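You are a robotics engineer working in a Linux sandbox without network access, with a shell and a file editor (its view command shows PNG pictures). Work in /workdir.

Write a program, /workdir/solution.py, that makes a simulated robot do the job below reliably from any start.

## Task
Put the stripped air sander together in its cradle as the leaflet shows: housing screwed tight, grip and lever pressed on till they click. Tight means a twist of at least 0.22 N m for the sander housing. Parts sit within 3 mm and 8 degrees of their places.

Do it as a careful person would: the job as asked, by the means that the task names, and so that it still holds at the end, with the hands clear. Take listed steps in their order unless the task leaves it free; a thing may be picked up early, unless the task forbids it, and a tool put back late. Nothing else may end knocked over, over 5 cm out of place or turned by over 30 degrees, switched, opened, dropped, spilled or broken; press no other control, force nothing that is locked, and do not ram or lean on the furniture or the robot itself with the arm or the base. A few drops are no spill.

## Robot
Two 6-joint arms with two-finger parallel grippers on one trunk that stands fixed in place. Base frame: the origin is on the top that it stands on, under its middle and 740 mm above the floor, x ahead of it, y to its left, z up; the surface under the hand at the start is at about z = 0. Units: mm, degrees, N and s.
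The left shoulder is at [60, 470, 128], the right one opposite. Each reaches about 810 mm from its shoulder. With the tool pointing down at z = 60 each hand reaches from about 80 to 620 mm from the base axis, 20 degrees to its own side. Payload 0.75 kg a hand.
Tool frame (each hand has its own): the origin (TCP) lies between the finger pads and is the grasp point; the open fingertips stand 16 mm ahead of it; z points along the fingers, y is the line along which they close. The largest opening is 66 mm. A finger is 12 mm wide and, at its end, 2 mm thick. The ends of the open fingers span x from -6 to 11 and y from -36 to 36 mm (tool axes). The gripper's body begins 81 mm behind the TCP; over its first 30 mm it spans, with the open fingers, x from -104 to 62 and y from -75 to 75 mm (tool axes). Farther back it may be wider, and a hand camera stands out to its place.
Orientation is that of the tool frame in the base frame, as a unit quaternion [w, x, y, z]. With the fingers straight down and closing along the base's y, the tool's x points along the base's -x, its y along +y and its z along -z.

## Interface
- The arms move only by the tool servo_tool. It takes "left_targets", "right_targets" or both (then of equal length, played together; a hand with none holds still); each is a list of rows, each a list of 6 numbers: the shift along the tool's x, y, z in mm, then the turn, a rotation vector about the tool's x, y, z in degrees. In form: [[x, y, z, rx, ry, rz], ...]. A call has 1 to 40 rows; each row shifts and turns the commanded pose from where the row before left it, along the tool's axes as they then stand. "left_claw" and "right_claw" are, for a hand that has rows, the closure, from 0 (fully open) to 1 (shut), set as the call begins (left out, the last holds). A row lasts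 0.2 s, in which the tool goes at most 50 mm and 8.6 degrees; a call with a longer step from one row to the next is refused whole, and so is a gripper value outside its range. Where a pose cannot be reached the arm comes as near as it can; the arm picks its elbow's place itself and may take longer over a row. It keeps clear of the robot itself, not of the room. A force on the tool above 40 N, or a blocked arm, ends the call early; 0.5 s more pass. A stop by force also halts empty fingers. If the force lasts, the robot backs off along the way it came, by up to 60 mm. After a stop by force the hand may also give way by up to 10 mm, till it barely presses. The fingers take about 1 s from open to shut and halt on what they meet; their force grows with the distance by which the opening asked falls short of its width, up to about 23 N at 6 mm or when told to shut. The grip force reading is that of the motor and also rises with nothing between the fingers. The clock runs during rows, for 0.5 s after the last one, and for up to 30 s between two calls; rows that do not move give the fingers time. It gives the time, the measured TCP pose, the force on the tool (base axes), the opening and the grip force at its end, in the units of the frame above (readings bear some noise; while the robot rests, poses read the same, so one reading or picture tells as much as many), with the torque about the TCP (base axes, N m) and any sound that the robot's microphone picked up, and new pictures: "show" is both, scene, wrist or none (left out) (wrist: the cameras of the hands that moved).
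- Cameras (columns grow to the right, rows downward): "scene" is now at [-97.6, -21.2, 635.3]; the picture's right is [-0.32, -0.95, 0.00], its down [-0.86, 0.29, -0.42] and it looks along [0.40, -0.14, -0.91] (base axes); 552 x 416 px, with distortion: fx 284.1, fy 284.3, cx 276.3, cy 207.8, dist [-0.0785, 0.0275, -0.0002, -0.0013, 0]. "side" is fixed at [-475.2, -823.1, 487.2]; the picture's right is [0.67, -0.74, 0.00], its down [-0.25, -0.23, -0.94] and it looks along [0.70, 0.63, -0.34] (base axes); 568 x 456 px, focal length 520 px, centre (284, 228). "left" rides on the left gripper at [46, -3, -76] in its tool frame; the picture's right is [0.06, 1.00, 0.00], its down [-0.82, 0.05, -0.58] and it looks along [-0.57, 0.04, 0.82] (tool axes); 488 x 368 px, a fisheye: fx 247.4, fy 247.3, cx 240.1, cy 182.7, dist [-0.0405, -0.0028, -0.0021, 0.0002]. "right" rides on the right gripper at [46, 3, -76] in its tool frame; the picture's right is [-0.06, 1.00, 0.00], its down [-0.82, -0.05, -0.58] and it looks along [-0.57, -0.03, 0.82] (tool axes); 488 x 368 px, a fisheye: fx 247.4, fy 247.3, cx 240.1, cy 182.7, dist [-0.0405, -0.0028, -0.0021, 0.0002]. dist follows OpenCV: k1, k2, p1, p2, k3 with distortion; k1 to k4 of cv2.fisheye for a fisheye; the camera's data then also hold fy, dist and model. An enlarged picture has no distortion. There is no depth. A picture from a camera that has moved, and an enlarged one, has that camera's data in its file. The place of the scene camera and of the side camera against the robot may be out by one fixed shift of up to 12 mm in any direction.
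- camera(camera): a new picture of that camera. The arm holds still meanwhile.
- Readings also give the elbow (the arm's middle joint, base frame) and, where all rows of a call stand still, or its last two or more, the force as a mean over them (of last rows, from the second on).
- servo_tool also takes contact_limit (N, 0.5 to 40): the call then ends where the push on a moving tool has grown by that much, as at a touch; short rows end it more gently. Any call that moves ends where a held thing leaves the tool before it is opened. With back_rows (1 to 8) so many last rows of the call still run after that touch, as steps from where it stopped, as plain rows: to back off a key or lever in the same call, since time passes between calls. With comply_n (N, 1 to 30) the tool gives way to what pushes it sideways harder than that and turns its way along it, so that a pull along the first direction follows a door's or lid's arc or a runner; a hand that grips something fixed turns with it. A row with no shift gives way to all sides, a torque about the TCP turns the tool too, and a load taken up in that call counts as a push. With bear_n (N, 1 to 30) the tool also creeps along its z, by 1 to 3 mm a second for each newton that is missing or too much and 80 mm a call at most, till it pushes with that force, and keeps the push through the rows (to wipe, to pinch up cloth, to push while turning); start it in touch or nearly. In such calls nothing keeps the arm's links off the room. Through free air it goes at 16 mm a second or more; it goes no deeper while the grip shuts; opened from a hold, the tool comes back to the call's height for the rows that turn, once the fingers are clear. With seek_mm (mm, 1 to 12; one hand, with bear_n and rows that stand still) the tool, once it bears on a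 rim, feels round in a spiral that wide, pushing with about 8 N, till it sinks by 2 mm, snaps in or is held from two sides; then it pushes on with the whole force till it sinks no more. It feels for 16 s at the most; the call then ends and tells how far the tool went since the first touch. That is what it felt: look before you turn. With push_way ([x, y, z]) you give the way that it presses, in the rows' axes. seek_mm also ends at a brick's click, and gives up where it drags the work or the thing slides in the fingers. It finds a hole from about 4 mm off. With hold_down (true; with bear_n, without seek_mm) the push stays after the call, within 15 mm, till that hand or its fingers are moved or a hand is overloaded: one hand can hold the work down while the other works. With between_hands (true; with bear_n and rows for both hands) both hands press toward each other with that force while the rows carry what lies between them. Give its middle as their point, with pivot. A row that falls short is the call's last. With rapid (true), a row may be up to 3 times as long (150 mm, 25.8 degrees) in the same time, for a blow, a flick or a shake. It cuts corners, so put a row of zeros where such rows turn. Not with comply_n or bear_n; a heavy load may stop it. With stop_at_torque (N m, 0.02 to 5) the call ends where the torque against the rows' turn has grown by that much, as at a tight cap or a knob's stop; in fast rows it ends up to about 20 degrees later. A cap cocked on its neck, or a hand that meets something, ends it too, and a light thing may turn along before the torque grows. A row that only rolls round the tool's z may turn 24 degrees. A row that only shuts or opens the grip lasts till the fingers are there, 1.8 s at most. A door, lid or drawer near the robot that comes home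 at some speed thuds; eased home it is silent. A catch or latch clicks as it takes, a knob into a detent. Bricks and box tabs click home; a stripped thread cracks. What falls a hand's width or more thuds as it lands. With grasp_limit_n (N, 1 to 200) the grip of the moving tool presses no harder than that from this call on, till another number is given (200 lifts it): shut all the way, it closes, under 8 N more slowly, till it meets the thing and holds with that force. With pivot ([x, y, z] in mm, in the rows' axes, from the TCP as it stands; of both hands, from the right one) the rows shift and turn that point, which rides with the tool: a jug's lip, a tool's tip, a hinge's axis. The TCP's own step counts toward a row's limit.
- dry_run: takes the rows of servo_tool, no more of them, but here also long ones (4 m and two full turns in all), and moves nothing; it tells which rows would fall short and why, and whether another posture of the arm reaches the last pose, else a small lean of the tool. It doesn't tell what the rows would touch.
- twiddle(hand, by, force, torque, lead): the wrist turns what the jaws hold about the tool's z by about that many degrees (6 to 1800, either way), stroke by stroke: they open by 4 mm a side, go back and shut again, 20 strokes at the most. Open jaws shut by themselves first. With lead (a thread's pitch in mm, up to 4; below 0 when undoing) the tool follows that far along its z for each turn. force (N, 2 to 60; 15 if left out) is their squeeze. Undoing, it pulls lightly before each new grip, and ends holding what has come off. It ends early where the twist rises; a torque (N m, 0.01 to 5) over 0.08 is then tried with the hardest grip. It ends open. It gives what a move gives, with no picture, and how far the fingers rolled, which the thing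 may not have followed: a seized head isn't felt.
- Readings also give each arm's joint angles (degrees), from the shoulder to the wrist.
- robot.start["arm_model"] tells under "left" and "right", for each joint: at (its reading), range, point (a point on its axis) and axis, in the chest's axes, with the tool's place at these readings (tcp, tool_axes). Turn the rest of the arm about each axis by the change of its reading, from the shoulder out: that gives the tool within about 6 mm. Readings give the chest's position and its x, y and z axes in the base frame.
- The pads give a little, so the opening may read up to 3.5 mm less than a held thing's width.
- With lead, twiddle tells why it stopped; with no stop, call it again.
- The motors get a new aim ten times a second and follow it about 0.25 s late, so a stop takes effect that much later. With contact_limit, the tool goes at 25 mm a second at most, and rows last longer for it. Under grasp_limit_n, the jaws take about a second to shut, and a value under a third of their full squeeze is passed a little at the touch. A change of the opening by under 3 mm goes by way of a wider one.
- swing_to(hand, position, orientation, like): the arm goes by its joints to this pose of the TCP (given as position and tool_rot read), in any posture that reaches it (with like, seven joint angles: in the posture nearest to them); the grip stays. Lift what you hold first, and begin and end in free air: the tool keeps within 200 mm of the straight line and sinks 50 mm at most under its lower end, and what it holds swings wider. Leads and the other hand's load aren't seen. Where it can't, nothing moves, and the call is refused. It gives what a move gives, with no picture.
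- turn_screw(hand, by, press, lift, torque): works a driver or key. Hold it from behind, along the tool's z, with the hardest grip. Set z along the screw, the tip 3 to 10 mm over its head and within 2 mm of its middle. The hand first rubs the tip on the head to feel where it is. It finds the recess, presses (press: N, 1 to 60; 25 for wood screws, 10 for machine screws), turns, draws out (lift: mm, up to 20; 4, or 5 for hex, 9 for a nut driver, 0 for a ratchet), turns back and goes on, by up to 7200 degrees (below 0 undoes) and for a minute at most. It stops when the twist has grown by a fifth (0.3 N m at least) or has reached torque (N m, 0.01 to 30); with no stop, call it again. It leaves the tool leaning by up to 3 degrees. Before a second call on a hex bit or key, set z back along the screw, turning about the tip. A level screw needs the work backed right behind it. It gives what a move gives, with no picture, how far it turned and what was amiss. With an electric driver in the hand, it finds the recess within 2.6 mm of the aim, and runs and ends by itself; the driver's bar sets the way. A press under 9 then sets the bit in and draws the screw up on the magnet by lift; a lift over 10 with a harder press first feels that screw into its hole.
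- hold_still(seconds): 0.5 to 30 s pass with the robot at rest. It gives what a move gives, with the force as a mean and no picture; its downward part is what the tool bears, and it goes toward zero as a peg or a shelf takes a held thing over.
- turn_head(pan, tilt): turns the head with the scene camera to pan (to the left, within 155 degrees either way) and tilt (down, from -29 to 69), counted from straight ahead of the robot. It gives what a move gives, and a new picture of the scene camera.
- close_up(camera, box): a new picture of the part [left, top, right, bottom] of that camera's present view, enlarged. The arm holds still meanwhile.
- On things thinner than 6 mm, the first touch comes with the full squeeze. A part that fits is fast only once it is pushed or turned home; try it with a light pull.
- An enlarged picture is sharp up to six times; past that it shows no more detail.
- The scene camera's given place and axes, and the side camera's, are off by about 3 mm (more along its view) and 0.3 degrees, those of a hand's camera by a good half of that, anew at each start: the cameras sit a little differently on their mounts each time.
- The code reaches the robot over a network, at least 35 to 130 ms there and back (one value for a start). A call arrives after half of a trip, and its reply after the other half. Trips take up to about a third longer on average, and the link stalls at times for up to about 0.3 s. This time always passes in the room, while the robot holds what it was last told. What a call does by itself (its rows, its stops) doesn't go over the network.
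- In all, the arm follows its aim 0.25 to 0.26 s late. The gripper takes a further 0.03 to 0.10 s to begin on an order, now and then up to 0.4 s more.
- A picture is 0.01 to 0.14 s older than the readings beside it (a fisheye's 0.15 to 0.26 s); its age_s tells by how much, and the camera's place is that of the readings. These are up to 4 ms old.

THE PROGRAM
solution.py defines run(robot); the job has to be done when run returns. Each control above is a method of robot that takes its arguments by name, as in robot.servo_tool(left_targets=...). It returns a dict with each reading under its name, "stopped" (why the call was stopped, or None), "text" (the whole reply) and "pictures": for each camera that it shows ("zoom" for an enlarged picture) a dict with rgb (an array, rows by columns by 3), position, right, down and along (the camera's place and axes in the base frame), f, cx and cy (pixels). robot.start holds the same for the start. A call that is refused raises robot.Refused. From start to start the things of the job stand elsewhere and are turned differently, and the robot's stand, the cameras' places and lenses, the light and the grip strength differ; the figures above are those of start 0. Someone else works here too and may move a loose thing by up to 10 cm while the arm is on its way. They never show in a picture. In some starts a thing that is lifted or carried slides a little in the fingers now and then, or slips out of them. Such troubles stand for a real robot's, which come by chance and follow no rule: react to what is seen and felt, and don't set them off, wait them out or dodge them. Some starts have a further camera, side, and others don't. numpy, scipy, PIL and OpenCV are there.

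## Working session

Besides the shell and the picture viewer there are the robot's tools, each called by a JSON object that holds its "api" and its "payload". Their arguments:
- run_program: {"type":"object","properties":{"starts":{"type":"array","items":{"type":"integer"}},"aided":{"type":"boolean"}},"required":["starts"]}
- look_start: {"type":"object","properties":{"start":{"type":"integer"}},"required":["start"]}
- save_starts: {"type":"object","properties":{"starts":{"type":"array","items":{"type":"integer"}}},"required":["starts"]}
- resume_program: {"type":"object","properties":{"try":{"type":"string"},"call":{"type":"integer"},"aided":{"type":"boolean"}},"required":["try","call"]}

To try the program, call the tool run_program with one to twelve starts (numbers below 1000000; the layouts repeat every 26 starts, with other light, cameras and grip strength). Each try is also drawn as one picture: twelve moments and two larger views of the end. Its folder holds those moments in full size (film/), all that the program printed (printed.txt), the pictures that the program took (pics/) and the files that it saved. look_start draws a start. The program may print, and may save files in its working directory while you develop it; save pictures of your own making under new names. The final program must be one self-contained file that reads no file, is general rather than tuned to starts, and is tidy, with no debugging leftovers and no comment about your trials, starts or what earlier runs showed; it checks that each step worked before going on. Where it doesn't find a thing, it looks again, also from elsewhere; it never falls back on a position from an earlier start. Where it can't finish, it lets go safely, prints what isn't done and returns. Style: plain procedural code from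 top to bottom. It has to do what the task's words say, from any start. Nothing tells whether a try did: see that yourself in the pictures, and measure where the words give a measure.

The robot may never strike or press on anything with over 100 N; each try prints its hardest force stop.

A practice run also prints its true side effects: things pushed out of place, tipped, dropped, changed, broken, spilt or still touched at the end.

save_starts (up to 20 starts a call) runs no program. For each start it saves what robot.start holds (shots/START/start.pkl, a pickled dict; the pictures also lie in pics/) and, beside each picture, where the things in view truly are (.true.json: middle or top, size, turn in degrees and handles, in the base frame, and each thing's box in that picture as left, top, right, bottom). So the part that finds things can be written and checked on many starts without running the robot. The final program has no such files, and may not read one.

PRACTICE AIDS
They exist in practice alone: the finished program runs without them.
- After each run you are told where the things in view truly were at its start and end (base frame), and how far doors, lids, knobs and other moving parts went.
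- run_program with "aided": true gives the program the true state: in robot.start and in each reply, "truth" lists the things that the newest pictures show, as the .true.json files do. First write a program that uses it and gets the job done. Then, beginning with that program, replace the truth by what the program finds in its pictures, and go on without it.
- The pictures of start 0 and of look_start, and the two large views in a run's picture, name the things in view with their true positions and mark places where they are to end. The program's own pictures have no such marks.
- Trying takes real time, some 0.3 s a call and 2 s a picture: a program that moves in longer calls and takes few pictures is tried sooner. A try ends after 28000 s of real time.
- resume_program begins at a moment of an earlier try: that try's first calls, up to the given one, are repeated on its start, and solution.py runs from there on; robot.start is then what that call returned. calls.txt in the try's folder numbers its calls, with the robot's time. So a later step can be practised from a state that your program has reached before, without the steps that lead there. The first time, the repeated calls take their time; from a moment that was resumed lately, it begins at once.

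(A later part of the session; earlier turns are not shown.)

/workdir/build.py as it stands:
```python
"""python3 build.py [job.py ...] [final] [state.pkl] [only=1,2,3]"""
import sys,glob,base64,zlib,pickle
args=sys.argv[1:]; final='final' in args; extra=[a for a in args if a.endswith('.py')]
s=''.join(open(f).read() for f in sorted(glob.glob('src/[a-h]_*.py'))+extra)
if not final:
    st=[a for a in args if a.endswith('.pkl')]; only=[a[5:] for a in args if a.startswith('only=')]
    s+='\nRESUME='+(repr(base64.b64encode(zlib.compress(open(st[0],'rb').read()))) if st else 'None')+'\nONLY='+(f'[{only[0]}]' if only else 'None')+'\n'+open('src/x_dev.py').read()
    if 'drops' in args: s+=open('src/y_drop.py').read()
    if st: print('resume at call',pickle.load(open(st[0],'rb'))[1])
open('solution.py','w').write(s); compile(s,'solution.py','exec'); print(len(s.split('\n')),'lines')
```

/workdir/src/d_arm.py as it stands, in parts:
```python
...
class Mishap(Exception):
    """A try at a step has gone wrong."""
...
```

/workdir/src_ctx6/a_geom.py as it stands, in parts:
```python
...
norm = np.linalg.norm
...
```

{"api": "run_program", "payload": {"starts": [52,53,54,55,56,57,58,59,60,61,62,63], "aided": true}}

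```text
start 52: the program ran to its end; ended at 673 s after 512 calls; force stops 0; side effects: none; picture: runs/037_start52/film.png
truly, at the start (base frame, mm): ball bearing middle [185.0, 88.0, 22.0], turned -105.0 degrees; ball bearing middle [206.0, 165.0, 22.0], turned -105.0 degrees; bronze end plate middle [226.0, 242.0, 23.0], turned -75.0 degrees; motor cylinder middle [283.0, 145.0, 29.0], turned -80.0 degrees; slotted rotor middle [262.0, 67.0, 29.0], turned -95.0 degrees; bronze end plate middle [303.0, 222.0, 23.0], turned -145.0 degrees; rotor vane middle [94.0, -171.0, 21.0], turned -122.0 degrees; rotor vane middle [77.0, -198.0, 21.0], turned -122.0 degrees; rotor vane middle [60.0, -225.0, 21.0], turned -122.0 degrees; sander housing middle [336.0, -309.0, 32.0], turned -68.0 degrees; palm grip middle [340.0, -458.0, 24.0], turned -84.0 degrees; paddle lever middle [272.0, -464.0, 36.0], turned -84.0 degrees; lever rest middle [310.0, -461.0, 28.0], turned -84.0 degrees; leaflet middle [550.0, -410.0, 133.0], turned -100.0 degrees; motor parts board middle [244.0, 155.0, 9.0], turned -105.0 degrees; sander foot middle [220.0, -88.0, 47.0], turned -90.0 degrees
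truly, at the end (base frame, mm): ball bearing middle [193.0, 40.0, 13.0], turned -90.0 degrees; ball bearing middle [220.0, -100.0, 48.0], turned -116.0 degrees; bronze end plate middle [220.0, -100.0, 53.0], turned -91.0 degrees; motor cylinder middle [219.0, -99.0, 68.0], turned -90.0 degrees; slotted rotor middle [220.0, -100.0, 68.0], turned -90.0 degrees; bronze end plate middle [220.0, -99.0, 84.0], turned -90.0 degrees; rotor vane middle [94.0, -171.0, 21.0], turned -122.0 degrees; rotor vane middle [77.0, -198.0, 21.0], turned -122.0 degrees; rotor vane middle [60.0, -225.0, 21.0], turned -122.0 degrees; sander housing middle [329.0, -309.0, 31.0], turned -70.0 degrees; palm grip middle [340.0, -458.0, 24.0], turned -84.0 degrees; paddle lever middle [272.0, -464.0, 36.0], turned -84.0 degrees; lever rest middle [310.0, -461.0, 28.0], turned -84.0 degrees; leaflet middle [550.0, -410.0, 133.0], turned -100.0 degrees; motor parts board middle [244.0, 155.0, 9.0], turned -105.0 degrees
                                                                                                                                                                                                                                                                                                                                                                                                                                                                                                                                                                                                                                                                                                                                                                                                                                                                                                                                                                                                                                                                                                                                                                                                                                                                                                                                                                                                                                              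                                                                                                                                                                                                                                                                                                                                                                                                                                                                                                                                                                                                                                                                                                                                                                                                                                                                                                                                                                                                                                                   
real 1097 | 0ok0 | 1ok1 | 2FAIL | 3ok0 | 4ok0 | 11ok1 | 12FAIL | 13FAIL | 15FAIL | 16ok0 | 17FAIL

start 53: the program ran to its end; ended at 896 s after 643 calls; force stops 0; side effects: none; picture: runs/037_start53/film.png
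truly, at the start (base frame, mm): ball bearing middle [279.0, 74.0, 22.0], turned -77.0 degrees; ball bearing middle [262.0, 152.0, 22.0], turned -77.0 degrees; bronze end plate middle [244.0, 230.0, 23.0], turned -47.0 degrees; motor cylinder middle [340.0, 170.0, 29.0], turned -52.0 degrees; slotted rotor middle [357.0, 92.0, 29.0], turned -67.0 degrees; bronze end plate middle [322.0, 248.0, 23.0], turned -117.0 degrees; rotor vane middle [89.0, -231.0, 21.0], turned -86.0 degrees; rotor vane middle [91.0, -263.0, 21.0], turned -86.0 degrees; rotor vane middle [93.0, -295.0, 21.0], turned -86.0 degrees; rotor vane middle [96.0, -327.0, 21.0], turned -86.0 degrees; rotor vane middle [98.0, -359.0, 21.0], turned -86.0 degrees; sander housing middle [358.0, -322.0, 32.0], turned -59.0 degrees; palm grip middle [304.0, -483.0, 24.0], turned -88.0 degrees; paddle lever middle [236.0, -484.0, 36.0], turned -88.0 degrees; lever rest middle [274.0, -484.0, 28.0], turned -88.0 degrees; vane holder middle [93.0, -295.0, 9.0], turned -86.0 degrees
truly, at the end (base frame, mm): ball bearing middle [269.0, -99.0, 48.0], turned -86.0 degrees; ball bearing middle [269.0, -100.0, 78.0], turned -97.0 degrees; bronze end plate middle [247.0, 115.0, 17.0], turned -66.0 degrees; motor cylinder middle [269.0, -100.0, 59.0], turned -89.0 degrees; slotted rotor middle [270.0, -100.0, 63.0], turned -95.0 degrees; bronze end plate middle [281.0, 34.0, 14.0], turned 103.0 degrees; rotor vane middle [89.0, -231.0, 21.0], turned -86.0 degrees; rotor vane middle [91.0, -263.0, 21.0], turned -86.0 degrees; rotor vane middle [93.0, -295.0, 21.0], turned -86.0 degrees; rotor vane middle [96.0, -327.0, 21.0], turned -86.0 degrees; rotor vane middle [98.0, -359.0, 21.0], turned -86.0 degrees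; sander housing middle [440.0, -244.0, 30.0], turned -158.0 degrees; palm grip middle [304.0, -483.0, 24.0], turned -88.0 degrees; paddle lever middle [236.0, -484.0, 36.0], turned -88.0 degrees; lever rest middle [274.0, -484.0, 28.0], turned -88.0 degrees; leaflet middle [593.0, -390.0, 133.0], turned -104.0 degrees
                                                                                                                                                                                                                                                                                                                                                                                                                                                                                                                                                                                                                                                                                                                                                                                                                                                                                                                                                                                                                                                                                                                                                                                                                                                                                                                                                                                                                                                                                                                                                                                                                                                                                                                                                                                                                                                                                                                                                                                                                                                                                                                                                               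                                                                                                                                                                                                                                                                                                                               
real 1437 | 0ok0 | 1ok0 | 2FAIL | 3FAIL | 4FAIL | 11FAIL | 12FAIL | 13FAIL | 15FAIL | 16ok0 | 17FAIL

start 54: the program ran to its end; ended at 732 s after 563 calls; force stops 0; side effects: rebuild cylinder is still touched; picture: runs/037_start54/film.png
truly, at the start (base frame, mm): ball bearing middle [243.0, 101.0, 22.0], turned -101.0 degrees; ball bearing middle [258.0, 180.0, 22.0], turned -101.0 degrees; bronze end plate middle [273.0, 258.0, 23.0], turned -71.0 degrees; motor cylinder middle [337.0, 165.0, 29.0], turned -76.0 degrees; slotted rotor middle [322.0, 86.0, 29.0], turned -91.0 degrees; bronze end plate middle [352.0, 243.0, 23.0], turned -141.0 degrees; rotor vane middle [210.0, -234.0, 21.0], turned -99.0 degrees; rotor vane middle [205.0, -266.0, 21.0], turned -99.0 degrees; rotor vane middle [201.0, -298.0, 21.0], turned -99.0 degrees; rotor vane middle [196.0, -329.0, 21.0], turned -99.0 degrees; rotor vane middle [191.0, -361.0, 21.0], turned -99.0 degrees; sander housing middle [397.0, -249.0, 32.0], turned -112.0 degrees; palm grip middle [404.0, -448.0, 24.0], turned -78.0 degrees; paddle lever middle [338.0, -461.0, 36.0], turned -78.0 degrees; lever rest middle [375.0, -454.0, 28.0], turned -78.0 degrees; vane holder middle [201.0, -298.0, 9.0], turned -99.0 degrees
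truly, at the end (base frame, mm): ball bearing middle [251.0, 28.0, 4.0], turned -101.0 degrees; ball bearing middle [269.0, -100.0, 48.0], turned -113.0 degrees; bronze end plate middle [269.0, -100.0, 53.0], turned -90.0 degrees; motor cylinder middle [293.0, 440.0, 249.0], turned -30.0 degrees; slotted rotor middle [270.0, -100.0, 68.0], turned -93.0 degrees; bronze end plate middle [352.0, 243.0, 23.0], turned -141.0 degrees; rotor vane middle [210.0, -234.0, 21.0], turned -99.0 degrees; rotor vane middle [205.0, -266.0, 21.0], turned -99.0 degrees; rotor vane middle [201.0, -298.0, 21.0], turned -99.0 degrees; rotor vane middle [196.0, -329.0, 21.0], turned -99.0 degrees; rotor vane middle [191.0, -361.0, 21.0], turned -99.0 degrees; sander housing middle [268.0, -128.0, 77.0], turned -92.0 degrees; palm grip middle [267.0, -101.0, 117.0], turned -54.0 degrees; paddle lever middle [270.0, -120.0, 108.0], turned -92.0 degrees; lever rest middle [372.0, -455.0, 28.0], turned -79.0 degrees; leaflet middle [583.0, -495.0, 133.0], turned -83.0 degrees
                                                                                                                                                                                                                                                                                                                                                                                                                                                                                                                                                                                                                                                                                                                                                                                                                                                                                                                                                                                                                                                                                                                                                                                                                                                                                                                                                                                  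                                                                                                                                                                                                                                                                                                                                                                                                                                                                                                                                                                                                                                                                                                                                                                                                                                                                                                                                                                                                                                                                                  
real 1306 | 0ok0 | 1ok1 | 2ok1 | 3ok0 | 4FAIL | 5ok0 | 6FAIL | 7FAIL | 8FAIL | 9FAIL | 10FAIL | 13ok0 | 15FAIL | 16ok0 | 17ok1

start 55: the program ran to its end; ended at 1137 s after 885 calls; force stops 0; side effects: none; picture: runs/037_start55/film.png
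truly, at the start (base frame, mm): ball bearing middle [243.0, 112.0, 22.0], turned -96.0 degrees; ball bearing middle [252.0, 192.0, 22.0], turned -96.0 degrees; bronze end plate middle [260.0, 271.0, 23.0], turned -66.0 degrees; motor cylinder middle [331.0, 183.0, 29.0], turned -71.0 degrees; slotted rotor middle [323.0, 104.0, 29.0], turned -86.0 degrees; bronze end plate middle [340.0, 263.0, 23.0], turned -136.0 degrees; rotor vane middle [150.0, -73.0, 21.0], turned -119.0 degrees; rotor vane middle [134.0, -101.0, 21.0], turned -119.0 degrees; rotor vane middle [119.0, -129.0, 21.0], turned -119.0 degrees; rotor vane middle [103.0, -157.0, 21.0], turned -119.0 degrees; sander housing middle [329.0, -291.0, 32.0], turned -94.0 degrees; palm grip middle [303.0, -441.0, 24.0], turned -70.0 degrees; paddle lever middle [239.0, -464.0, 36.0], turned -70.0 degrees; sander foot middle [270.0, -38.0, 47.0], turned -90.0 degrees; motor parts board middle [292.0, 188.0, 9.0], turned -96.0 degrees; leaflet middle [539.0, -390.0, 133.0], turned -87.0 degrees
truly, at the end (base frame, mm): ball bearing middle [232.0, 59.0, 14.0], turned 83.0 degrees; ball bearing middle [270.0, -49.0, 48.0], turned -110.0 degrees; bronze end plate middle [270.0, -49.0, 53.0], turned -90.0 degrees; motor cylinder middle [299.0, 67.0, 24.0], turned -83.0 degrees; slotted rotor middle [270.0, -50.0, 68.0], turned -89.0 degrees; bronze end plate middle [285.0, 25.0, 37.0], turned -106.0 degrees; rotor vane middle [150.0, -73.0, 21.0], turned -119.0 degrees; rotor vane middle [134.0, -101.0, 21.0], turned -119.0 degrees; rotor vane middle [119.0, -129.0, 21.0], turned -119.0 degrees; rotor vane middle [103.0, -157.0, 21.0], turned -119.0 degrees; rotor vane middle [87.0, -185.0, 21.0], turned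 -119.0 degrees; sander housing middle [269.0, -77.0, 77.0], turned -93.0 degrees; palm grip middle [217.0, -201.0, 9.0], turned -161.0 degrees; paddle lever middle [271.0, -54.0, 101.0], turned -87.0 degrees; lever rest middle [274.0, -451.0, 28.0], turned -69.0 degrees; leaflet middle [539.0, -390.0, 133.0], turned -87.0 degrees
                                                                                                                                                                                                                                                                                                                                                                                                                                                                                                                                                                                                                                                                                                                                                                                                                                                                                                                                                                                                                                                                                                                                                                                                                                                                                                                                                                                                                                                                                                                                                                                                                                                                                                                                                                                                                                                                                                                                                                                                                                                                                                                                                   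                                                                                                                                                                                                                                                                                                                                              
real 1789 | 0ok0 | 1ok0 | 2ok1 | 3FAIL | 4ok1 | 11FAIL | 12FAIL | 13ok1 | 15FAIL | 16ok0 | 17FAIL

start 56: the program ran to its end; ended at 881 s after 678 calls; force stops 0; side effects: none; picture: runs/037_start56/film.png
truly, at the start (base frame, mm): ball bearing middle [284.0, 137.0, 22.0], turned -80.0 degrees; ball bearing middle [270.0, 216.0, 22.0], turned -80.0 degrees; bronze end plate middle [256.0, 295.0, 23.0], turned -50.0 degrees; motor cylinder middle [349.0, 230.0, 29.0], turned -55.0 degrees; slotted rotor middle [363.0, 151.0, 29.0], turned -70.0 degrees; bronze end plate middle [335.0, 309.0, 23.0], turned -120.0 degrees; rotor vane middle [178.0, -194.0, 21.0], turned -96.0 degrees; rotor vane middle [175.0, -226.0, 21.0], turned -96.0 degrees; rotor vane middle [171.0, -258.0, 21.0], turned -96.0 degrees; rotor vane middle [168.0, -290.0, 21.0], turned -96.0 degrees; rotor vane middle [165.0, -321.0, 21.0], turned -96.0 degrees; sander housing middle [313.0, -280.0, 32.0], turned -84.0 degrees; palm grip middle [280.0, -482.0, 24.0], turned -125.0 degrees; paddle lever middle [224.0, -443.0, 36.0], turned -125.0 degrees; sander foot middle [270.0, -38.0, 47.0], turned -90.0 degrees; leaflet middle [513.0, -427.0, 133.0], turned -98.0 degrees
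truly, at the end (base frame, mm): ball bearing middle [270.0, -50.0, 83.0], turned -88.0 degrees; ball bearing middle [270.0, -50.0, 48.0], turned -97.0 degrees; bronze end plate middle [270.0, -49.0, 53.0], turned -92.0 degrees; motor cylinder middle [287.0, 90.0, 21.0], turned -96.0 degrees; slotted rotor middle [270.0, -50.0, 68.0], turned -91.0 degrees; bronze end plate middle [283.0, 44.0, 35.0], turned -102.0 degrees; rotor vane middle [178.0, -194.0, 21.0], turned -96.0 degrees; rotor vane middle [175.0, -226.0, 21.0], turned -96.0 degrees; rotor vane middle [171.0, -258.0, 21.0], turned -96.0 degrees; rotor vane middle [168.0, -290.0, 21.0], turned -96.0 degrees; rotor vane middle [165.0, -321.0, 21.0], turned -96.0 degrees; sander housing middle [268.0, -88.0, 70.0], turned -95.0 degrees; palm grip middle [280.0, -482.0, 24.0], turned -125.0 degrees; paddle lever middle [224.0, -443.0, 36.0], turned -125.0 degrees; lever rest middle [255.0, -465.0, 28.0], turned -125.0 degrees; leaflet middle [513.0, -427.0, 133.0], turned -98.0 degrees
                                                                                                                                                                                                                                                                                                                                                                                                                                                                                                                                                                                                                                                                                                                                                                                                                                                                                                                                                                                                                                                                                                                                                                                                                                                                                                                                                                                        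                                                                                                                                                                                                                                                                                                                                                                                                                                                                                                                                                                                                                                                                                                                                                                                                                                                                                                                                                                                                                                                                                                       
real 1422 | 0ok0 | 1ok0 | 2ok0 | 3FAIL | 4ok1 | 11FAIL | 12FAIL | 13FAIL | 15FAIL | 16FAIL | 17FAIL

start 57: the program ran to its end; ended at 693 s after 570 calls; force stops 0; side effects: none; picture: runs/037_start57/film.png
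truly, at the start (base frame, mm): ball bearing middle [236.0, 114.0, 22.0], turned -110.0 degrees; ball bearing middle [264.0, 189.0, 22.0], turned -110.0 degrees; bronze end plate middle [292.0, 264.0, 23.0], turned -80.0 degrees; motor cylinder middle [339.0, 161.0, 29.0], turned -85.0 degrees; slotted rotor middle [311.0, 86.0, 29.0], turned -100.0 degrees; bronze end plate middle [367.0, 236.0, 23.0], turned -150.0 degrees; rotor vane middle [271.0, -219.0, 21.0], turned -110.0 degrees; rotor vane middle [260.0, -249.0, 21.0], turned -110.0 degrees; rotor vane middle [250.0, -279.0, 21.0], turned -110.0 degrees; rotor vane middle [239.0, -309.0, 21.0], turned -110.0 degrees; rotor vane middle [228.0, -339.0, 21.0], turned -110.0 degrees; sander housing middle [361.0, -199.0, 32.0], turned -75.0 degrees; palm grip middle [296.0, -464.0, 24.0], turned -94.0 degrees; paddle lever middle [228.0, -459.0, 36.0], turned -94.0 degrees; sander foot middle [220.0, -87.0, 47.0], turned -90.0 degrees; lever rest middle [266.0, -462.0, 28.0], turned -94.0 degrees
truly, at the end (base frame, mm): ball bearing middle [220.0, -100.0, 48.0], turned -121.0 degrees; ball bearing middle [264.0, 189.0, 22.0], turned -110.0 degrees; bronze end plate middle [220.0, -100.0, 53.0], turned -90.0 degrees; motor cylinder middle [222.0, -93.0, 68.0], turned -90.0 degrees; slotted rotor middle [264.0, 45.0, 17.0], turned -72.0 degrees; bronze end plate middle [366.0, 236.0, 23.0], turned -150.0 degrees; rotor vane middle [271.0, -218.0, 21.0], turned -109.0 degrees; rotor vane middle [261.0, -249.0, 21.0], turned -110.0 degrees; rotor vane middle [250.0, -279.0, 21.0], turned -110.0 degrees; rotor vane middle [239.0, -309.0, 21.0], turned -110.0 degrees; rotor vane middle [229.0, -339.0, 21.0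], turned -110.0 degrees; sander housing middle [204.0, -281.0, 35.0], turned 58.0 degrees; palm grip middle [296.0, -464.0, 24.0], turned -94.0 degrees; paddle lever middle [228.0, -459.0, 36.0], turned -94.0 degrees; lever rest middle [266.0, -462.0, 28.0], turned -94.0 degrees; leaflet middle [528.0, -494.0, 133.0], turned -89.0 degrees
                                                                                                                                                                                                                                                                                                                                                                                                                                                                                                                                                                                                                                                                                                                                                                                                                                                                                                                                                                                                                                                                                                                                                                                                                                                                                                                                                                                                                                                                                                                                                                                                                                                                                                                                                                                                                                                                                                                                                                                                                                                                                                                                          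                                                                                                                                                                                                                                                                                                                      
real 1135 | 0ok0 | 1ok0 | 2ok0 | 3FAIL | 4FAIL | 5ok0 | 6FAIL | 7FAIL | 8FAIL | 9FAIL | 10FAIL | 13FAIL | 15FAIL | 16FAIL | 17FAIL

start 58: the program ran to its end; ended at 623 s after 476 calls; force stops 0; side effects: none; picture: runs/037_start58/film.png
truly, at the start (base frame, mm): ball bearing middle [257.0, 164.0, 22.0], turned -91.0 degrees; ball bearing middle [259.0, 244.0, 22.0], turned -91.0 degrees; bronze end plate middle [261.0, 324.0, 23.0], turned -61.0 degrees; motor cylinder middle [339.0, 242.0, 29.0], turned -66.0 degrees; slotted rotor middle [337.0, 162.0, 29.0], turned -81.0 degrees; bronze end plate middle [341.0, 322.0, 23.0], turned -131.0 degrees; rotor vane middle [113.0, -161.0, 21.0], turned -91.0 degrees; rotor vane middle [112.0, -193.0, 21.0], turned -91.0 degrees; rotor vane middle [112.0, -225.0, 21.0], turned -91.0 degrees; rotor vane middle [111.0, -257.0, 21.0], turned -91.0 degrees; rotor vane middle [110.0, -289.0, 21.0], turned -91.0 degrees; sander housing middle [324.0, -268.0, 32.0], turned -90.0 degrees; palm grip middle [324.0, -476.0, 24.0], turned -106.0 degrees; paddle lever middle [259.0, -457.0, 36.0], turned -106.0 degrees; sander foot middle [270.0, -38.0, 47.0], turned -90.0 degrees; lever rest middle [295.0, -468.0, 28.0], turned -106.0 degrees
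truly, at the end (base frame, mm): ball bearing middle [257.0, 148.0, 20.0], turned -87.0 degrees; ball bearing middle [269.0, -49.0, 48.0], turned -114.0 degrees; bronze end plate middle [269.0, -49.0, 53.0], turned -90.0 degrees; motor cylinder middle [270.0, -49.0, 68.0], turned -93.0 degrees; slotted rotor middle [269.0, -49.0, 68.0], turned -91.0 degrees; bronze end plate middle [340.0, 322.0, 23.0], turned -131.0 degrees; rotor vane middle [111.0, -177.0, 19.0], turned 129.0 degrees; rotor vane middle [264.0, -60.0, 80.0], turned 94.0 degrees; rotor vane middle [114.0, -189.0, 22.0], turned 136.0 degrees; rotor vane middle [110.0, -258.0, 21.0], turned -91.0 degrees; rotor vane middle [110.0, -290.0, 21.0], turned -91.0 degrees; sander housing middle [380.0, -329.0, 24.0], turned 93.0 degrees; palm grip middle [324.0, -476.0, 24.0], turned -106.0 degrees; paddle lever middle [259.0, -457.0, 36.0], turned -106.0 degrees; lever rest middle [295.0, -468.0, 28.0], turned -106.0 degrees; motor parts board middle [299.0, 243.0, 9.0], turned -91.0 degrees
                                                                                                                                                                                                                                                                                                                                                                                                                                                                                                                                                                                                                                                                                                                                                                                                                                                                                                                                                                                                                                                                                                                                                                                                                                                                                                                                                                                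                                                                                                                                                                                                                                                                                                                                                                                                                                                                                                                                                                                                                                                                                                                                                                                                                                                                                                                                                                                                                                                                                    
real 943 | 0ok0 | 1ok1 | 2ok1 | 3ok0 | 4ok0 | 5ok0 | 6FAIL | 7FAIL | 8FAIL | 9FAIL | 10FAIL | 13FAIL | 15FAIL | 16ok0 | 17FAIL

start 59: the program ran to its end; ended at 1009 s after 702 calls; force stops 0; side effects: none; picture: runs/037_start59/film.png
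truly, at the start (base frame, mm): ball bearing middle [270.0, 148.0, 22.0], turned -91.0 degrees; ball bearing middle [271.0, 228.0, 22.0], turned -91.0 degrees; bronze end plate middle [273.0, 308.0, 23.0], turned -61.0 degrees; motor cylinder middle [351.0, 226.0, 29.0], turned -66.0 degrees; slotted rotor middle [350.0, 146.0, 29.0], turned -81.0 degrees; bronze end plate middle [353.0, 306.0, 23.0], turned -131.0 degrees; rotor vane middle [113.0, -122.0, 21.0], turned -67.0 degrees; rotor vane middle [126.0, -152.0, 21.0], turned -67.0 degrees; rotor vane middle [138.0, -181.0, 21.0], turned -67.0 degrees; rotor vane middle [150.0, -211.0, 21.0], turned -67.0 degrees; rotor vane middle [162.0, -241.0, 21.0], turned -67.0 degrees; sander housing middle [345.0, -280.0, 32.0], turned -73.0 degrees; palm grip middle [322.0, -436.0, 24.0], turned -65.0 degrees; paddle lever middle [260.0, -464.0, 36.0], turned -65.0 degrees; sander foot middle [270.0, -38.0, 47.0], turned -90.0 degrees; leaflet middle [594.0, -401.0, 133.0], turned -107.0 degrees
truly, at the end (base frame, mm): ball bearing middle [270.0, -49.0, 48.0], turned -103.0 degrees; ball bearing middle [271.0, 228.0, 22.0], turned -91.0 degrees; bronze end plate middle [271.0, -50.0, 53.0], turned -89.0 degrees; motor cylinder middle [273.0, -40.0, 68.0], turned -91.0 degrees; slotted rotor middle [350.0, 147.0, 29.0], turned -81.0 degrees; bronze end plate middle [353.0, 306.0, 23.0], turned -131.0 degrees; rotor vane middle [113.0, -122.0, 21.0], turned -67.0 degrees; rotor vane middle [126.0, -152.0, 21.0], turned -67.0 degrees; rotor vane middle [138.0, -181.0, 21.0], turned -67.0 degrees; rotor vane middle [150.0, -211.0, 21.0], turned -67.0 degrees; rotor vane middle [162.0, -241.0, 21.0], turned -67.0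 degrees; sander housing middle [347.0, -275.0, 31.0], turned -68.0 degrees; palm grip middle [322.0, -436.0, 24.0], turned -65.0 degrees; paddle lever middle [260.0, -464.0, 36.0], turned -65.0 degrees; lever rest middle [295.0, -449.0, 28.0], turned -65.0 degrees; motor parts board middle [311.0, 227.0, 9.0], turned -91.0 degrees
                                                                                                                                                                                                                                                                                                                                                                                                                                                                                                                                                                                                                                                                                                                                                                                                                                                                                                                                                                                                                                                                                                                                                                                                                                                                                                                                                                                                                                                                                                                                                                                                                                                                                                                                                                                                                                                                                                                                                                                                                                                                                                                                                  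                                                                                                                                                                                                                                                                                                               
real 1834 | 0ok0 | 1ok0 | 2ok0 | 3FAIL | 4FAIL | 5ok0 | 6FAIL | 7FAIL | 8FAIL | 9FAIL | 10FAIL | 13FAIL | 15FAIL | 16ok0 | 17FAIL

start 60: the program ran to its end; ended at 1013 s after 703 calls; force stops 0; side effects: none; picture: runs/037_start60/film.png
truly, at the start (base frame, mm): ball bearing middle [134.0, 99.0, 22.0], turned -77.0 degrees; ball bearing middle [115.0, 177.0, 22.0], turned -77.0 degrees; bronze end plate middle [96.0, 255.0, 23.0], turned -47.0 degrees; motor cylinder middle [193.0, 196.0, 29.0], turned -52.0 degrees; slotted rotor middle [212.0, 118.0, 29.0], turned -67.0 degrees; bronze end plate middle [174.0, 273.0, 23.0], turned -117.0 degrees; rotor vane middle [107.0, -172.0, 21.0], turned -101.0 degrees; rotor vane middle [101.0, -204.0, 21.0], turned -101.0 degrees; rotor vane middle [94.0, -235.0, 21.0], turned -101.0 degrees; rotor vane middle [88.0, -266.0, 21.0], turned -101.0 degrees; rotor vane middle [82.0, -298.0, 21.0], turned -101.0 degrees; sander housing middle [357.0, -234.0, 32.0], turned -92.0 degrees; palm grip middle [341.0, -493.0, 24.0], turned -78.0 degrees; paddle lever middle [275.0, -506.0, 36.0], turned -78.0 degrees; lever rest middle [312.0, -499.0, 28.0], turned -78.0 degrees; leaflet middle [546.0, -435.0, 133.0], turned -88.0 degrees
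truly, at the end (base frame, mm): ball bearing middle [219.0, -99.0, 88.0], turned -103.0 degrees; ball bearing middle [219.0, -99.0, 48.0], turned -72.0 degrees; bronze end plate middle [219.0, -99.0, 53.0], turned -90.0 degrees; motor cylinder middle [218.0, -93.0, 68.0], turned -82.0 degrees; slotted rotor middle [210.0, 120.0, 29.0], turned -66.0 degrees; bronze end plate middle [219.0, -99.0, 84.0], turned -90.0 degrees; rotor vane middle [111.0, -171.0, 21.0], turned -100.0 degrees; rotor vane middle [102.0, -204.0, 21.0], turned -102.0 degrees; rotor vane middle [95.0, -235.0, 21.0], turned -102.0 degrees; rotor vane middle [89.0, -267.0, 21.0], turned -102.0 degrees; rotor vane middle [82.0, -298.0, 21.0], turned -102.0 degrees; sander housing middle [87.0, -162.0, 35.0], turned -21.0 degrees; palm grip middle [341.0, -493.0, 24.0], turned -78.0 degrees; paddle lever middle [275.0, -506.0, 36.0], turned -78.0 degrees; lever rest middle [312.0, -499.0, 28.0], turned -78.0 degrees; leaflet middle [546.0, -435.0, 133.0], turned -88.0 degrees
                                                                                                                                                                                                                                                                                                                                                                                                                                                                                                                                                                                                                                                                                                                                                                                                                                                                                                                                                                                                                                                                                                                                                                                                                                                                                                                                                                                       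                                                                                                                                                                                                                                                                                                                                                                                                                                                                                                                                                                                                                                                                                                                                                                                                                                                                                                                                                                                                                                                                                                          
real 1699 | 0ok0 | 1ok0 | 2ok0 | 3FAIL | 4FAIL | 11ok1 | 12ok1 | 13FAIL | 15FAIL | 16ok0 | 17FAIL

start 61: the program ran to its end; ended at 887 s after 690 calls; force stops 0; side effects: none; picture: runs/037_start61/film.png
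truly, at the start (base frame, mm): ball bearing middle [198.0, 137.0, 22.0], turned -78.0 degrees; ball bearing middle [181.0, 215.0, 22.0], turned -78.0 degrees; bronze end plate middle [164.0, 293.0, 23.0], turned -48.0 degrees; motor cylinder middle [259.0, 233.0, 29.0], turned -53.0 degrees; slotted rotor middle [277.0, 154.0, 29.0], turned -68.0 degrees; bronze end plate middle [242.0, 311.0, 23.0], turned -118.0 degrees; rotor vane middle [87.0, -106.0, 21.0], turned -63.0 degrees; rotor vane middle [102.0, -135.0, 21.0], turned -63.0 degrees; rotor vane middle [116.0, -163.0, 21.0], turned -63.0 degrees; rotor vane middle [131.0, -192.0, 21.0], turned -63.0 degrees; rotor vane middle [145.0, -220.0, 21.0], turned -63.0 degrees; sander housing middle [289.0, -230.0, 32.0], turned -80.0 degrees; palm grip middle [296.0, -420.0, 24.0], turned -86.0 degrees; paddle lever middle [228.0, -424.0, 36.0], turned -86.0 degrees; sander foot middle [270.0, -37.0, 47.0], turned -90.0 degrees; motor parts board middle [220.0, 224.0, 9.0], turned -78.0 degrees
truly, at the end (base frame, mm): ball bearing middle [269.0, -51.0, 48.0], turned -79.0 degrees; ball bearing middle [187.0, 68.0, 4.0], turned 158.0 degrees; bronze end plate middle [412.0, -30.0, 5.0], turned 16.0 degrees; motor cylinder middle [269.0, -50.0, 59.0], turned -90.0 degrees; slotted rotor middle [269.0, -51.0, 63.0], turned -92.0 degrees; bronze end plate middle [242.0, 311.0, 23.0], turned -118.0 degrees; rotor vane middle [87.0, -106.0, 21.0], turned -63.0 degrees; rotor vane middle [102.0, -135.0, 21.0], turned -63.0 degrees; rotor vane middle [116.0, -163.0, 21.0], turned -63.0 degrees; rotor vane middle [131.0, -192.0, 21.0], turned -63.0 degrees; rotor vane middle [145.0, -220.0, 21.0], turned -63.0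 degrees; sander housing middle [265.0, -86.0, 81.0], turned -91.0 degrees; palm grip middle [296.0, -420.0, 24.0], turned -86.0 degrees; paddle lever middle [228.0, -424.0, 36.0], turned -86.0 degrees; leaflet middle [506.0, -447.0, 133.0], turned -103.0 degrees; lever rest middle [266.0, -422.0, 28.0], turned -86.0 degrees
                                                                                                                                                                                                                                                                                                                                                                                                                                                                                                                                                                                                                                                                                                                                                                                                                                                                                                                                                                                                                                                                                                                                                                                                                                                                                                                                                                                                                                                                                                                                                                                                                                                                                                                                                                                                                                                                                                                                                                                                                                                                                                                                                         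                                                                                                                                                                                                                                                                                                      
real 1427 | 0ok0 | 1ok1 | 2FAIL | 3FAIL | 4FAIL | 5ok0 | 6FAIL | 7FAIL | 8FAIL | 9FAIL | 10FAIL | 13FAIL | 15FAIL | 16FAIL | 17FAIL

start 62: the program ran to its end; ended at 743 s after 573 calls; force stops 0; side effects: none; picture: runs/037_start62/film.png
truly, at the start (base frame, mm): ball bearing middle [185.0, 159.0, 22.0], turned -108.0 degrees; ball bearing middle [209.0, 235.0, 22.0], turned -108.0 degrees; bronze end plate middle [234.0, 311.0, 23.0], turned -78.0 degrees; motor cylinder middle [285.0, 210.0, 29.0], turned -83.0 degrees; slotted rotor middle [261.0, 134.0, 29.0], turned -98.0 degrees; bronze end plate middle [310.0, 286.0, 23.0], turned -148.0 degrees; rotor vane middle [166.0, -128.0, 21.0], turned -91.0 degrees; rotor vane middle [166.0, -160.0, 21.0], turned -91.0 degrees; rotor vane middle [165.0, -192.0, 21.0], turned -91.0 degrees; rotor vane middle [165.0, -224.0, 21.0], turned -91.0 degrees; rotor vane middle [164.0, -256.0, 21.0], turned -91.0 degrees; sander housing middle [375.0, -270.0, 32.0], turned -81.0 degrees; palm grip middle [385.0, -433.0, 24.0], turned -80.0 degrees; paddle lever middle [318.0, -444.0, 36.0], turned -80.0 degrees; sander foot middle [270.0, -38.0, 47.0], turned -90.0 degrees; motor parts board middle [247.0, 222.0, 9.0], turned -108.0 degrees
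truly, at the end (base frame, mm): ball bearing middle [270.0, -50.0, 48.0], turned -113.0 degrees; ball bearing middle [209.0, 235.0, 22.0], turned -108.0 degrees; bronze end plate middle [269.0, -50.0, 53.0], turned -89.0 degrees; motor cylinder middle [270.0, -50.0, 68.0], turned -92.0 degrees; slotted rotor middle [270.0, -50.0, 68.0], turned -91.0 degrees; bronze end plate middle [310.0, 286.0, 23.0], turned -148.0 degrees; rotor vane middle [263.0, -59.0, 68.0], turned -126.0 degrees; rotor vane middle [254.0, -62.0, 89.0], turned -126.0 degrees; rotor vane middle [172.0, -188.0, 19.0], turned -35.0 degrees; rotor vane middle [164.0, -226.0, 21.0], turned -91.0 degrees; rotor vane middle [164.0, -258.0, 21.0], turned -91.0 degrees; sander housing middle [269.0, -79.0, 77.0], turned -91.0 degrees; palm grip middle [270.0, -51.0, 112.0], turned -55.0 degrees; paddle lever middle [270.0, -71.0, 105.0], turned -91.0 degrees; lever rest middle [352.0, -440.0, 28.0], turned -81.0 degrees; leaflet middle [558.0, -441.0, 133.0], turned -85.0 degrees
                                                                                                                                                                                                                                                                                                                                                                                                                                                                                                                                                                                                                                                                                                                                                                                                                                                                                                                                                                                                                                                                                                                                                                                                                                                                                                                                                                                       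                                                                                                                                                                                                                                                                                                                                                                                                                                                                                                                                                                                                                                                                                                                                                                                                                                                                                                                                                                                                                                                                              
real 1172 | 0ok0 | 1ok1 | 2FAIL | 3ok0 | 4ok0 | 5ok0 | 6FAIL | 7FAIL | 8FAIL | 9FAIL | 10FAIL | 13ok0 | 15ok1 | 16ok0 | 17ok1

start 63: the program ran to its end; ended at 615 s after 472 calls; force stops 0; side effects: none; picture: runs/037_start63/film.png
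truly, at the start (base frame, mm): ball bearing middle [270.0, 85.0, 22.0], turned -98.0 degrees; ball bearing middle [281.0, 164.0, 22.0], turned -98.0 degrees; bronze end plate middle [292.0, 243.0, 23.0], turned -68.0 degrees; motor cylinder middle [360.0, 153.0, 29.0], turned -73.0 degrees; slotted rotor middle [350.0, 74.0, 29.0], turned -88.0 degrees; bronze end plate middle [371.0, 232.0, 23.0], turned -138.0 degrees; rotor vane middle [174.0, -250.0, 21.0], turned -127.0 degrees; rotor vane middle [155.0, -276.0, 21.0], turned -127.0 degrees; rotor vane middle [135.0, -302.0, 21.0], turned -127.0 degrees; rotor vane middle [116.0, -327.0, 21.0], turned -127.0 degrees; rotor vane middle [97.0, -353.0, 21.0], turned -127.0 degrees; sander housing middle [360.0, -258.0, 32.0], turned -101.0 degrees; palm grip middle [396.0, -480.0, 24.0], turned -88.0 degrees; paddle lever middle [328.0, -482.0, 36.0], turned -88.0 degrees; lever rest middle [366.0, -481.0, 28.0], turned -88.0 degrees; leaflet middle [583.0, -387.0, 133.0], turned -85.0 degrees
truly, at the end (base frame, mm): ball bearing middle [270.0, 85.0, 22.0], turned -98.0 degrees; ball bearing middle [269.0, -99.0, 48.0], turned -114.0 degrees; bronze end plate middle [269.0, -99.0, 53.0], turned -90.0 degrees; motor cylinder middle [272.0, -90.0, 68.0], turned -91.0 degrees; slotted rotor middle [772.0, -35.0, 16.0], turned 5.0 degrees; bronze end plate middle [371.0, 232.0, 23.0], turned -138.0 degrees; rotor vane middle [192.0, -228.0, 21.0], turned -127.0 degrees; rotor vane middle [173.0, -253.0, 21.0], turned -127.0 degrees; rotor vane middle [154.0, -279.0, 21.0], turned -127.0 degrees; rotor vane middle [135.0, -305.0, 21.0], turned -127.0 degrees; rotor vane middle [116.0, -330.0, 21.0], turned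 -127.0 degrees; sander housing middle [340.0, -341.0, 24.0], turned 33.0 degrees; palm grip middle [396.0, -480.0, 24.0], turned -88.0 degrees; paddle lever middle [328.0, -482.0, 36.0], turned -88.0 degrees; lever rest middle [366.0, -481.0, 28.0], turned -88.0 degrees; leaflet middle [583.0, -387.0, 133.0], turned -85.0 degrees
                                                                                                                                                                                                                                                                                                                                                                                                                                                                                                                                                                                                                                                                                                                                                                                                                                                                                                                                                                                                                                                                                                                                                                                                                                                                                                                                                                                                                                                                                                                                                                                                                                                                                                                                                                                                                                                                                                                                                                                                                                                                                                                                                   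                                                                                                                                                                                                                                                                                                              
real 1006 | 0ok0 | 1ok0 | 2ok0 | 3FAIL | 4FAIL | 5ok0 | 6FAIL | 7FAIL | 8FAIL | 9FAIL | 10FAIL | 13FAIL | 15FAIL | 16ok0 | 17FAIL
```

```bash
cd /workdir
cat > t34.py <<'EOF'
import re,glob,sys,numpy as np
rows=[]
for d in sorted(glob.glob(f'runs/{sys.argv[1]}_start*')):
    s=d.split('start')[1]; L=open(d+'/printed.txt').read().split('\n')
    for i,l in enumerate(L):
        m=re.match(r'DROPPED (\d+) (.*) row (\d+) from \[(.*?)\] (\[.*\])',l)
        if not m: continue
        k=int(m[1]); at=np.array(m[4].split(),float); near=eval(m[5]); res=[]
        for x in L[i+2:]:
            if x.startswith('== step'): break
            if x.startswith('OK') or 'Mishap(' in x or 'Error' in x or 'Refused' in x: res.append(re.sub(r'.*Mishap\(','',x)[:45])
        near=[t for t in near if not (m[2]=='vane' and t['tilt']<3 and abs(t['centre'][2]-21)<1)]
        near.sort(key=lambda t:np.linalg.norm(np.array(t['centre'][:2])-at[:2]))
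        rows.append((m[2].split()[-1],f"{s} k{k} row{m[3]} from{at.astype(int)} -> "+' ; '.join(f"{np.array(t['centre']).astype(int)} t{t['tilt']}" for t in near[:2 if m[2]!='vane' else 3])+'  '+' / '.join(res)))
for a,b in sorted(rows): print(a,b)
EOF
python3 t34.py 037
```

```text
bearing 52 k1 row37 from[ 216 -100  100] -> [ 220 -100   48] t0 ; [185  88  22] t0  OK lower bearing 1
bearing 52 k12 row15 from[187  46 105] -> [193  40  13] t49 ; [ 220 -100   48] t0  'cannot find the bearing') / 'cannot find the bearing')
bearing 53 k12 row8 from[258 152  70] -> [259 157  22] t0 ; [269 -99  48] t0  'the bearing does not sit right') / 'cannot find the bearing')
bearing 54 k1 row16 from[252  38 105] -> [251  28   4] t0 ; [258 180  22] t0  OK lower bearing 1
bearing 55 k12 row18 from[259  21 113] -> [232  59  14] t90 ; [269 -49  48] t0  'cannot find the bearing') / 'cannot find the bearing')
bearing 56 k12 row24 from[265 -54 116] -> [270 -50  83] t0 ; [270 -50  48] t0  'cannot find the bearing') / 'cannot find the bearing')
bearing 58 k1 row13 from[254 148 100] -> [257 148  20] t18 ; [259 244  22] t0  OK lower bearing 1
bearing 60 k12 row20 from[194 -27 114] -> [144 -45  16] t180 ; [219 -99  48] t0  OK upper bearing 1
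bearing 61 k1 row25 from[250 -17 120] -> [187  68   4] t0 ; [198 137  22] t0  OK lower bearing 1
bearing 62 k1 row5 from[188 158  49] -> [185 159  22] t0 ; [209 235  22] t0  OK lower bearing 1
cylinder 53 k3 row25 from[ 264 -103   99] -> [ 269 -100   59] t0  'cannot find the cylinder') / 'cannot find the cylinder')
cylinder 55 k3 row17 from[299  73 102] -> [299  67  24] t18  'cannot find the cylinder') / 'cannot find the cylinder')
cylinder 56 k3 row23 from[269 -26 111] -> [287  90  21] t26  'cannot find the cylinder') / 'cannot find the cylinder')
cylinder 57 k3 row29 from[213 -96  97] -> [223 -90  68] t0  'cannot find the cylinder') / 'cannot find the cylinder')
cylinder 59 k3 row37 from[268 -45  99] -> [269 -39  68] t0  'cannot find the cylinder') / 'cannot find the cylinder')
cylinder 60 k3 row30 from[228 -84  95] -> [218 -92  68] t0  'cannot find the cylinder') / 'cannot find the cylinder')
cylinder 63 k3 row29 from[269 -93  97] -> [272 -90  68] t0  'cannot find the cylinder') / 'cannot find the cylinder')
grip 54 k15 row34 from[ 256 -104  128] -> [ 265 -102  118] t12  'the grip is no longer where it was') / 'cannot find the grip')
grip 55 k15 row25 from[ 276 -140  132] -> [ 217 -200    9] t178  'the grip does not go in') / 'the grip is no longer where it was')
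grip 62 k15 row39 from[272 -48 118] -> [270 -51 114] t0  OK grip 1
housing 52 k13 row14 from[ 319 -266   99] -> [ 329 -309   31] t21  'cannot find the housing') / 'cannot find the housing')
housing 53 k13 row21 from[ 289 -156  115] -> [ 440 -244   30] t156  'cannot find the housing') / 'cannot find the housing')
housing 55 k13 row16 from[ 309 -196  105] -> [ 311 -205   32] t0  OK housing 1
housing 56 k13 row25 from[250 -52 116] -> [268 -88  70] t22  'cannot find the housing') / 'cannot find the housing')
housing 57 k13 row31 from[215 -95  99] -> [ 204 -281   35] t109  'cannot find the housing') / 'cannot find the housing')
housing 58 k13 row18 from[ 284 -122  112] -> [ 380 -329   24] t90  'cannot find the housing') / 'cannot find the housing')
housing 60 k13 row32 from[ 212 -109  108] -> [  87 -162   35] t177  'cannot find the housing') / 'cannot find the housing')
housing 61 k13 row26 from[261 -52 111] -> [265 -86  81] t20  'cannot find the housing') / 'cannot find the housing')
housing 63 k13 row30 from[ 265 -100   99] -> [ 340 -341   24] t90  'cannot find the housing') / 'cannot find the housing')
lever 54 k17 row9 from[ 327 -462   68] -> [ 335 -460   36] t0  OK lever 1
lever 55 k17 row37 from[267 -74 109] -> [271 -54 101] t19  'the lever is no longer where it was') / 'cannot find the lever')
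lever 62 k17 row14 from[ 315 -408   95] -> [ 314 -420   36] t1  OK lever 1
plate 52 k11 row18 from[274 136 104] -> [280 135  23] t0 ; [ 220 -100   53] t180  OK upper plate 1
plate 52 k2 row38 from[216 -99 103] -> [ 220 -101   83] t164 ; [303 222  23] t0  'cannot find the lower plate') / 'cannot find the lower plate')
plate 53 k11 row23 from[278 -12 115] -> [281  34  14] t156 ; [247 115  17] t180  'cannot find the upper plate') / 'cannot find the upper plate')
plate 54 k2 row13 from[271 246  98] -> [269 244  23] t180 ; [352 243  23] t0  OK lower plate 1
plate 55 k11 row24 from[285  30 117] -> [285  25  37] t0 ; [269 -49  53] t180  'cannot find the upper plate') / 'cannot find the upper plate')
plate 56 k11 row23 from[281  40 117] -> [283  44  35] t21 ; [270 -49  53] t180  'cannot find the upper plate') / 'cannot find the upper plate')
plate 58 k2 row12 from[256 325  82] -> [257 326  23] t180 ; [341 322  23] t0  OK lower plate 1
plate 60 k11 row5 from[177 278  44] -> [172 275  23] t0 ; [219 -99  53] t180  OK upper plate 1
plate 61 k2 row33 from[261 -50 110] -> [412 -31   5] t180 ; [242 311  23] t0  'cannot get the fingers round the lower plate / 'cannot get the fingers round the lower plate
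plate 62 k2 row32 from[273 -50 108] -> [269 -50  83] t163 ; [310 286  23] t0  'cannot find the lower plate') / 'cannot find the lower plate')
rotor 53 k4 row39 from[ 266 -103  101] -> [ 270 -100   63] t0 ; [  89 -231   21] t0  'cannot find the rotor') / 'cannot find the rotor')
rotor 55 k4 row39 from[270 -46  97] -> [270 -50  68] t0 ; [150 -73  21] t0  OK rotor 1
rotor 56 k4 row38 from[264 -52 103] -> [270 -50  68] t0 ; [ 178 -194   21] t0  OK rotor 1
rotor 57 k4 row16 from[260   8 106] -> [264  45  17] t26 ; [ 271 -219   21] t0  'cannot find the rotor') / 'cannot find the rotor')
rotor 59 k4 row32 from[268 -51  97] -> [269 -50  90] t0 ; [ 113 -122   21] t0  'the rotor does not go in') / 'the rotor does not go in')
rotor 60 k4 row9 from[213 122  71] -> [211 120  29] t0 ; [ 107 -172   21] t0  'the rotor does not go in') / 'the rotor does not go in')
rotor 63 k4 row16 from[306  -8 108] -> [ 174 -250   21] t0 ; [ 155 -276   21] t0  'cannot find the rotor') / 'cannot find the rotor')
vane 58 k6 row8 from[ 108 -162   61] -> [ 112 -177   19] t90  
vane 58 k7 row34 from[249 -65  95] -> [264 -60  80] t91 ; [ 112 -178   19] t90  
vane 58 k8 row11 from[ 106 -228   64] -> [ 114 -189   22] t108 ; [ 111 -177   19] t90 ; [264 -60  80] t91  
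vane 62 k6 row27 from[264 -57  88] -> [262 -58  68] t0  
vane 62 k7 row21 from[255 -60 101] -> [253 -62  90] t0 ; [262 -58  68] t0  
vane 62 k8 row5 from[ 168 -193   42] -> [ 172 -188   19] t90 ; [253 -62  90] t0 ; [262 -58  68] t0  
```

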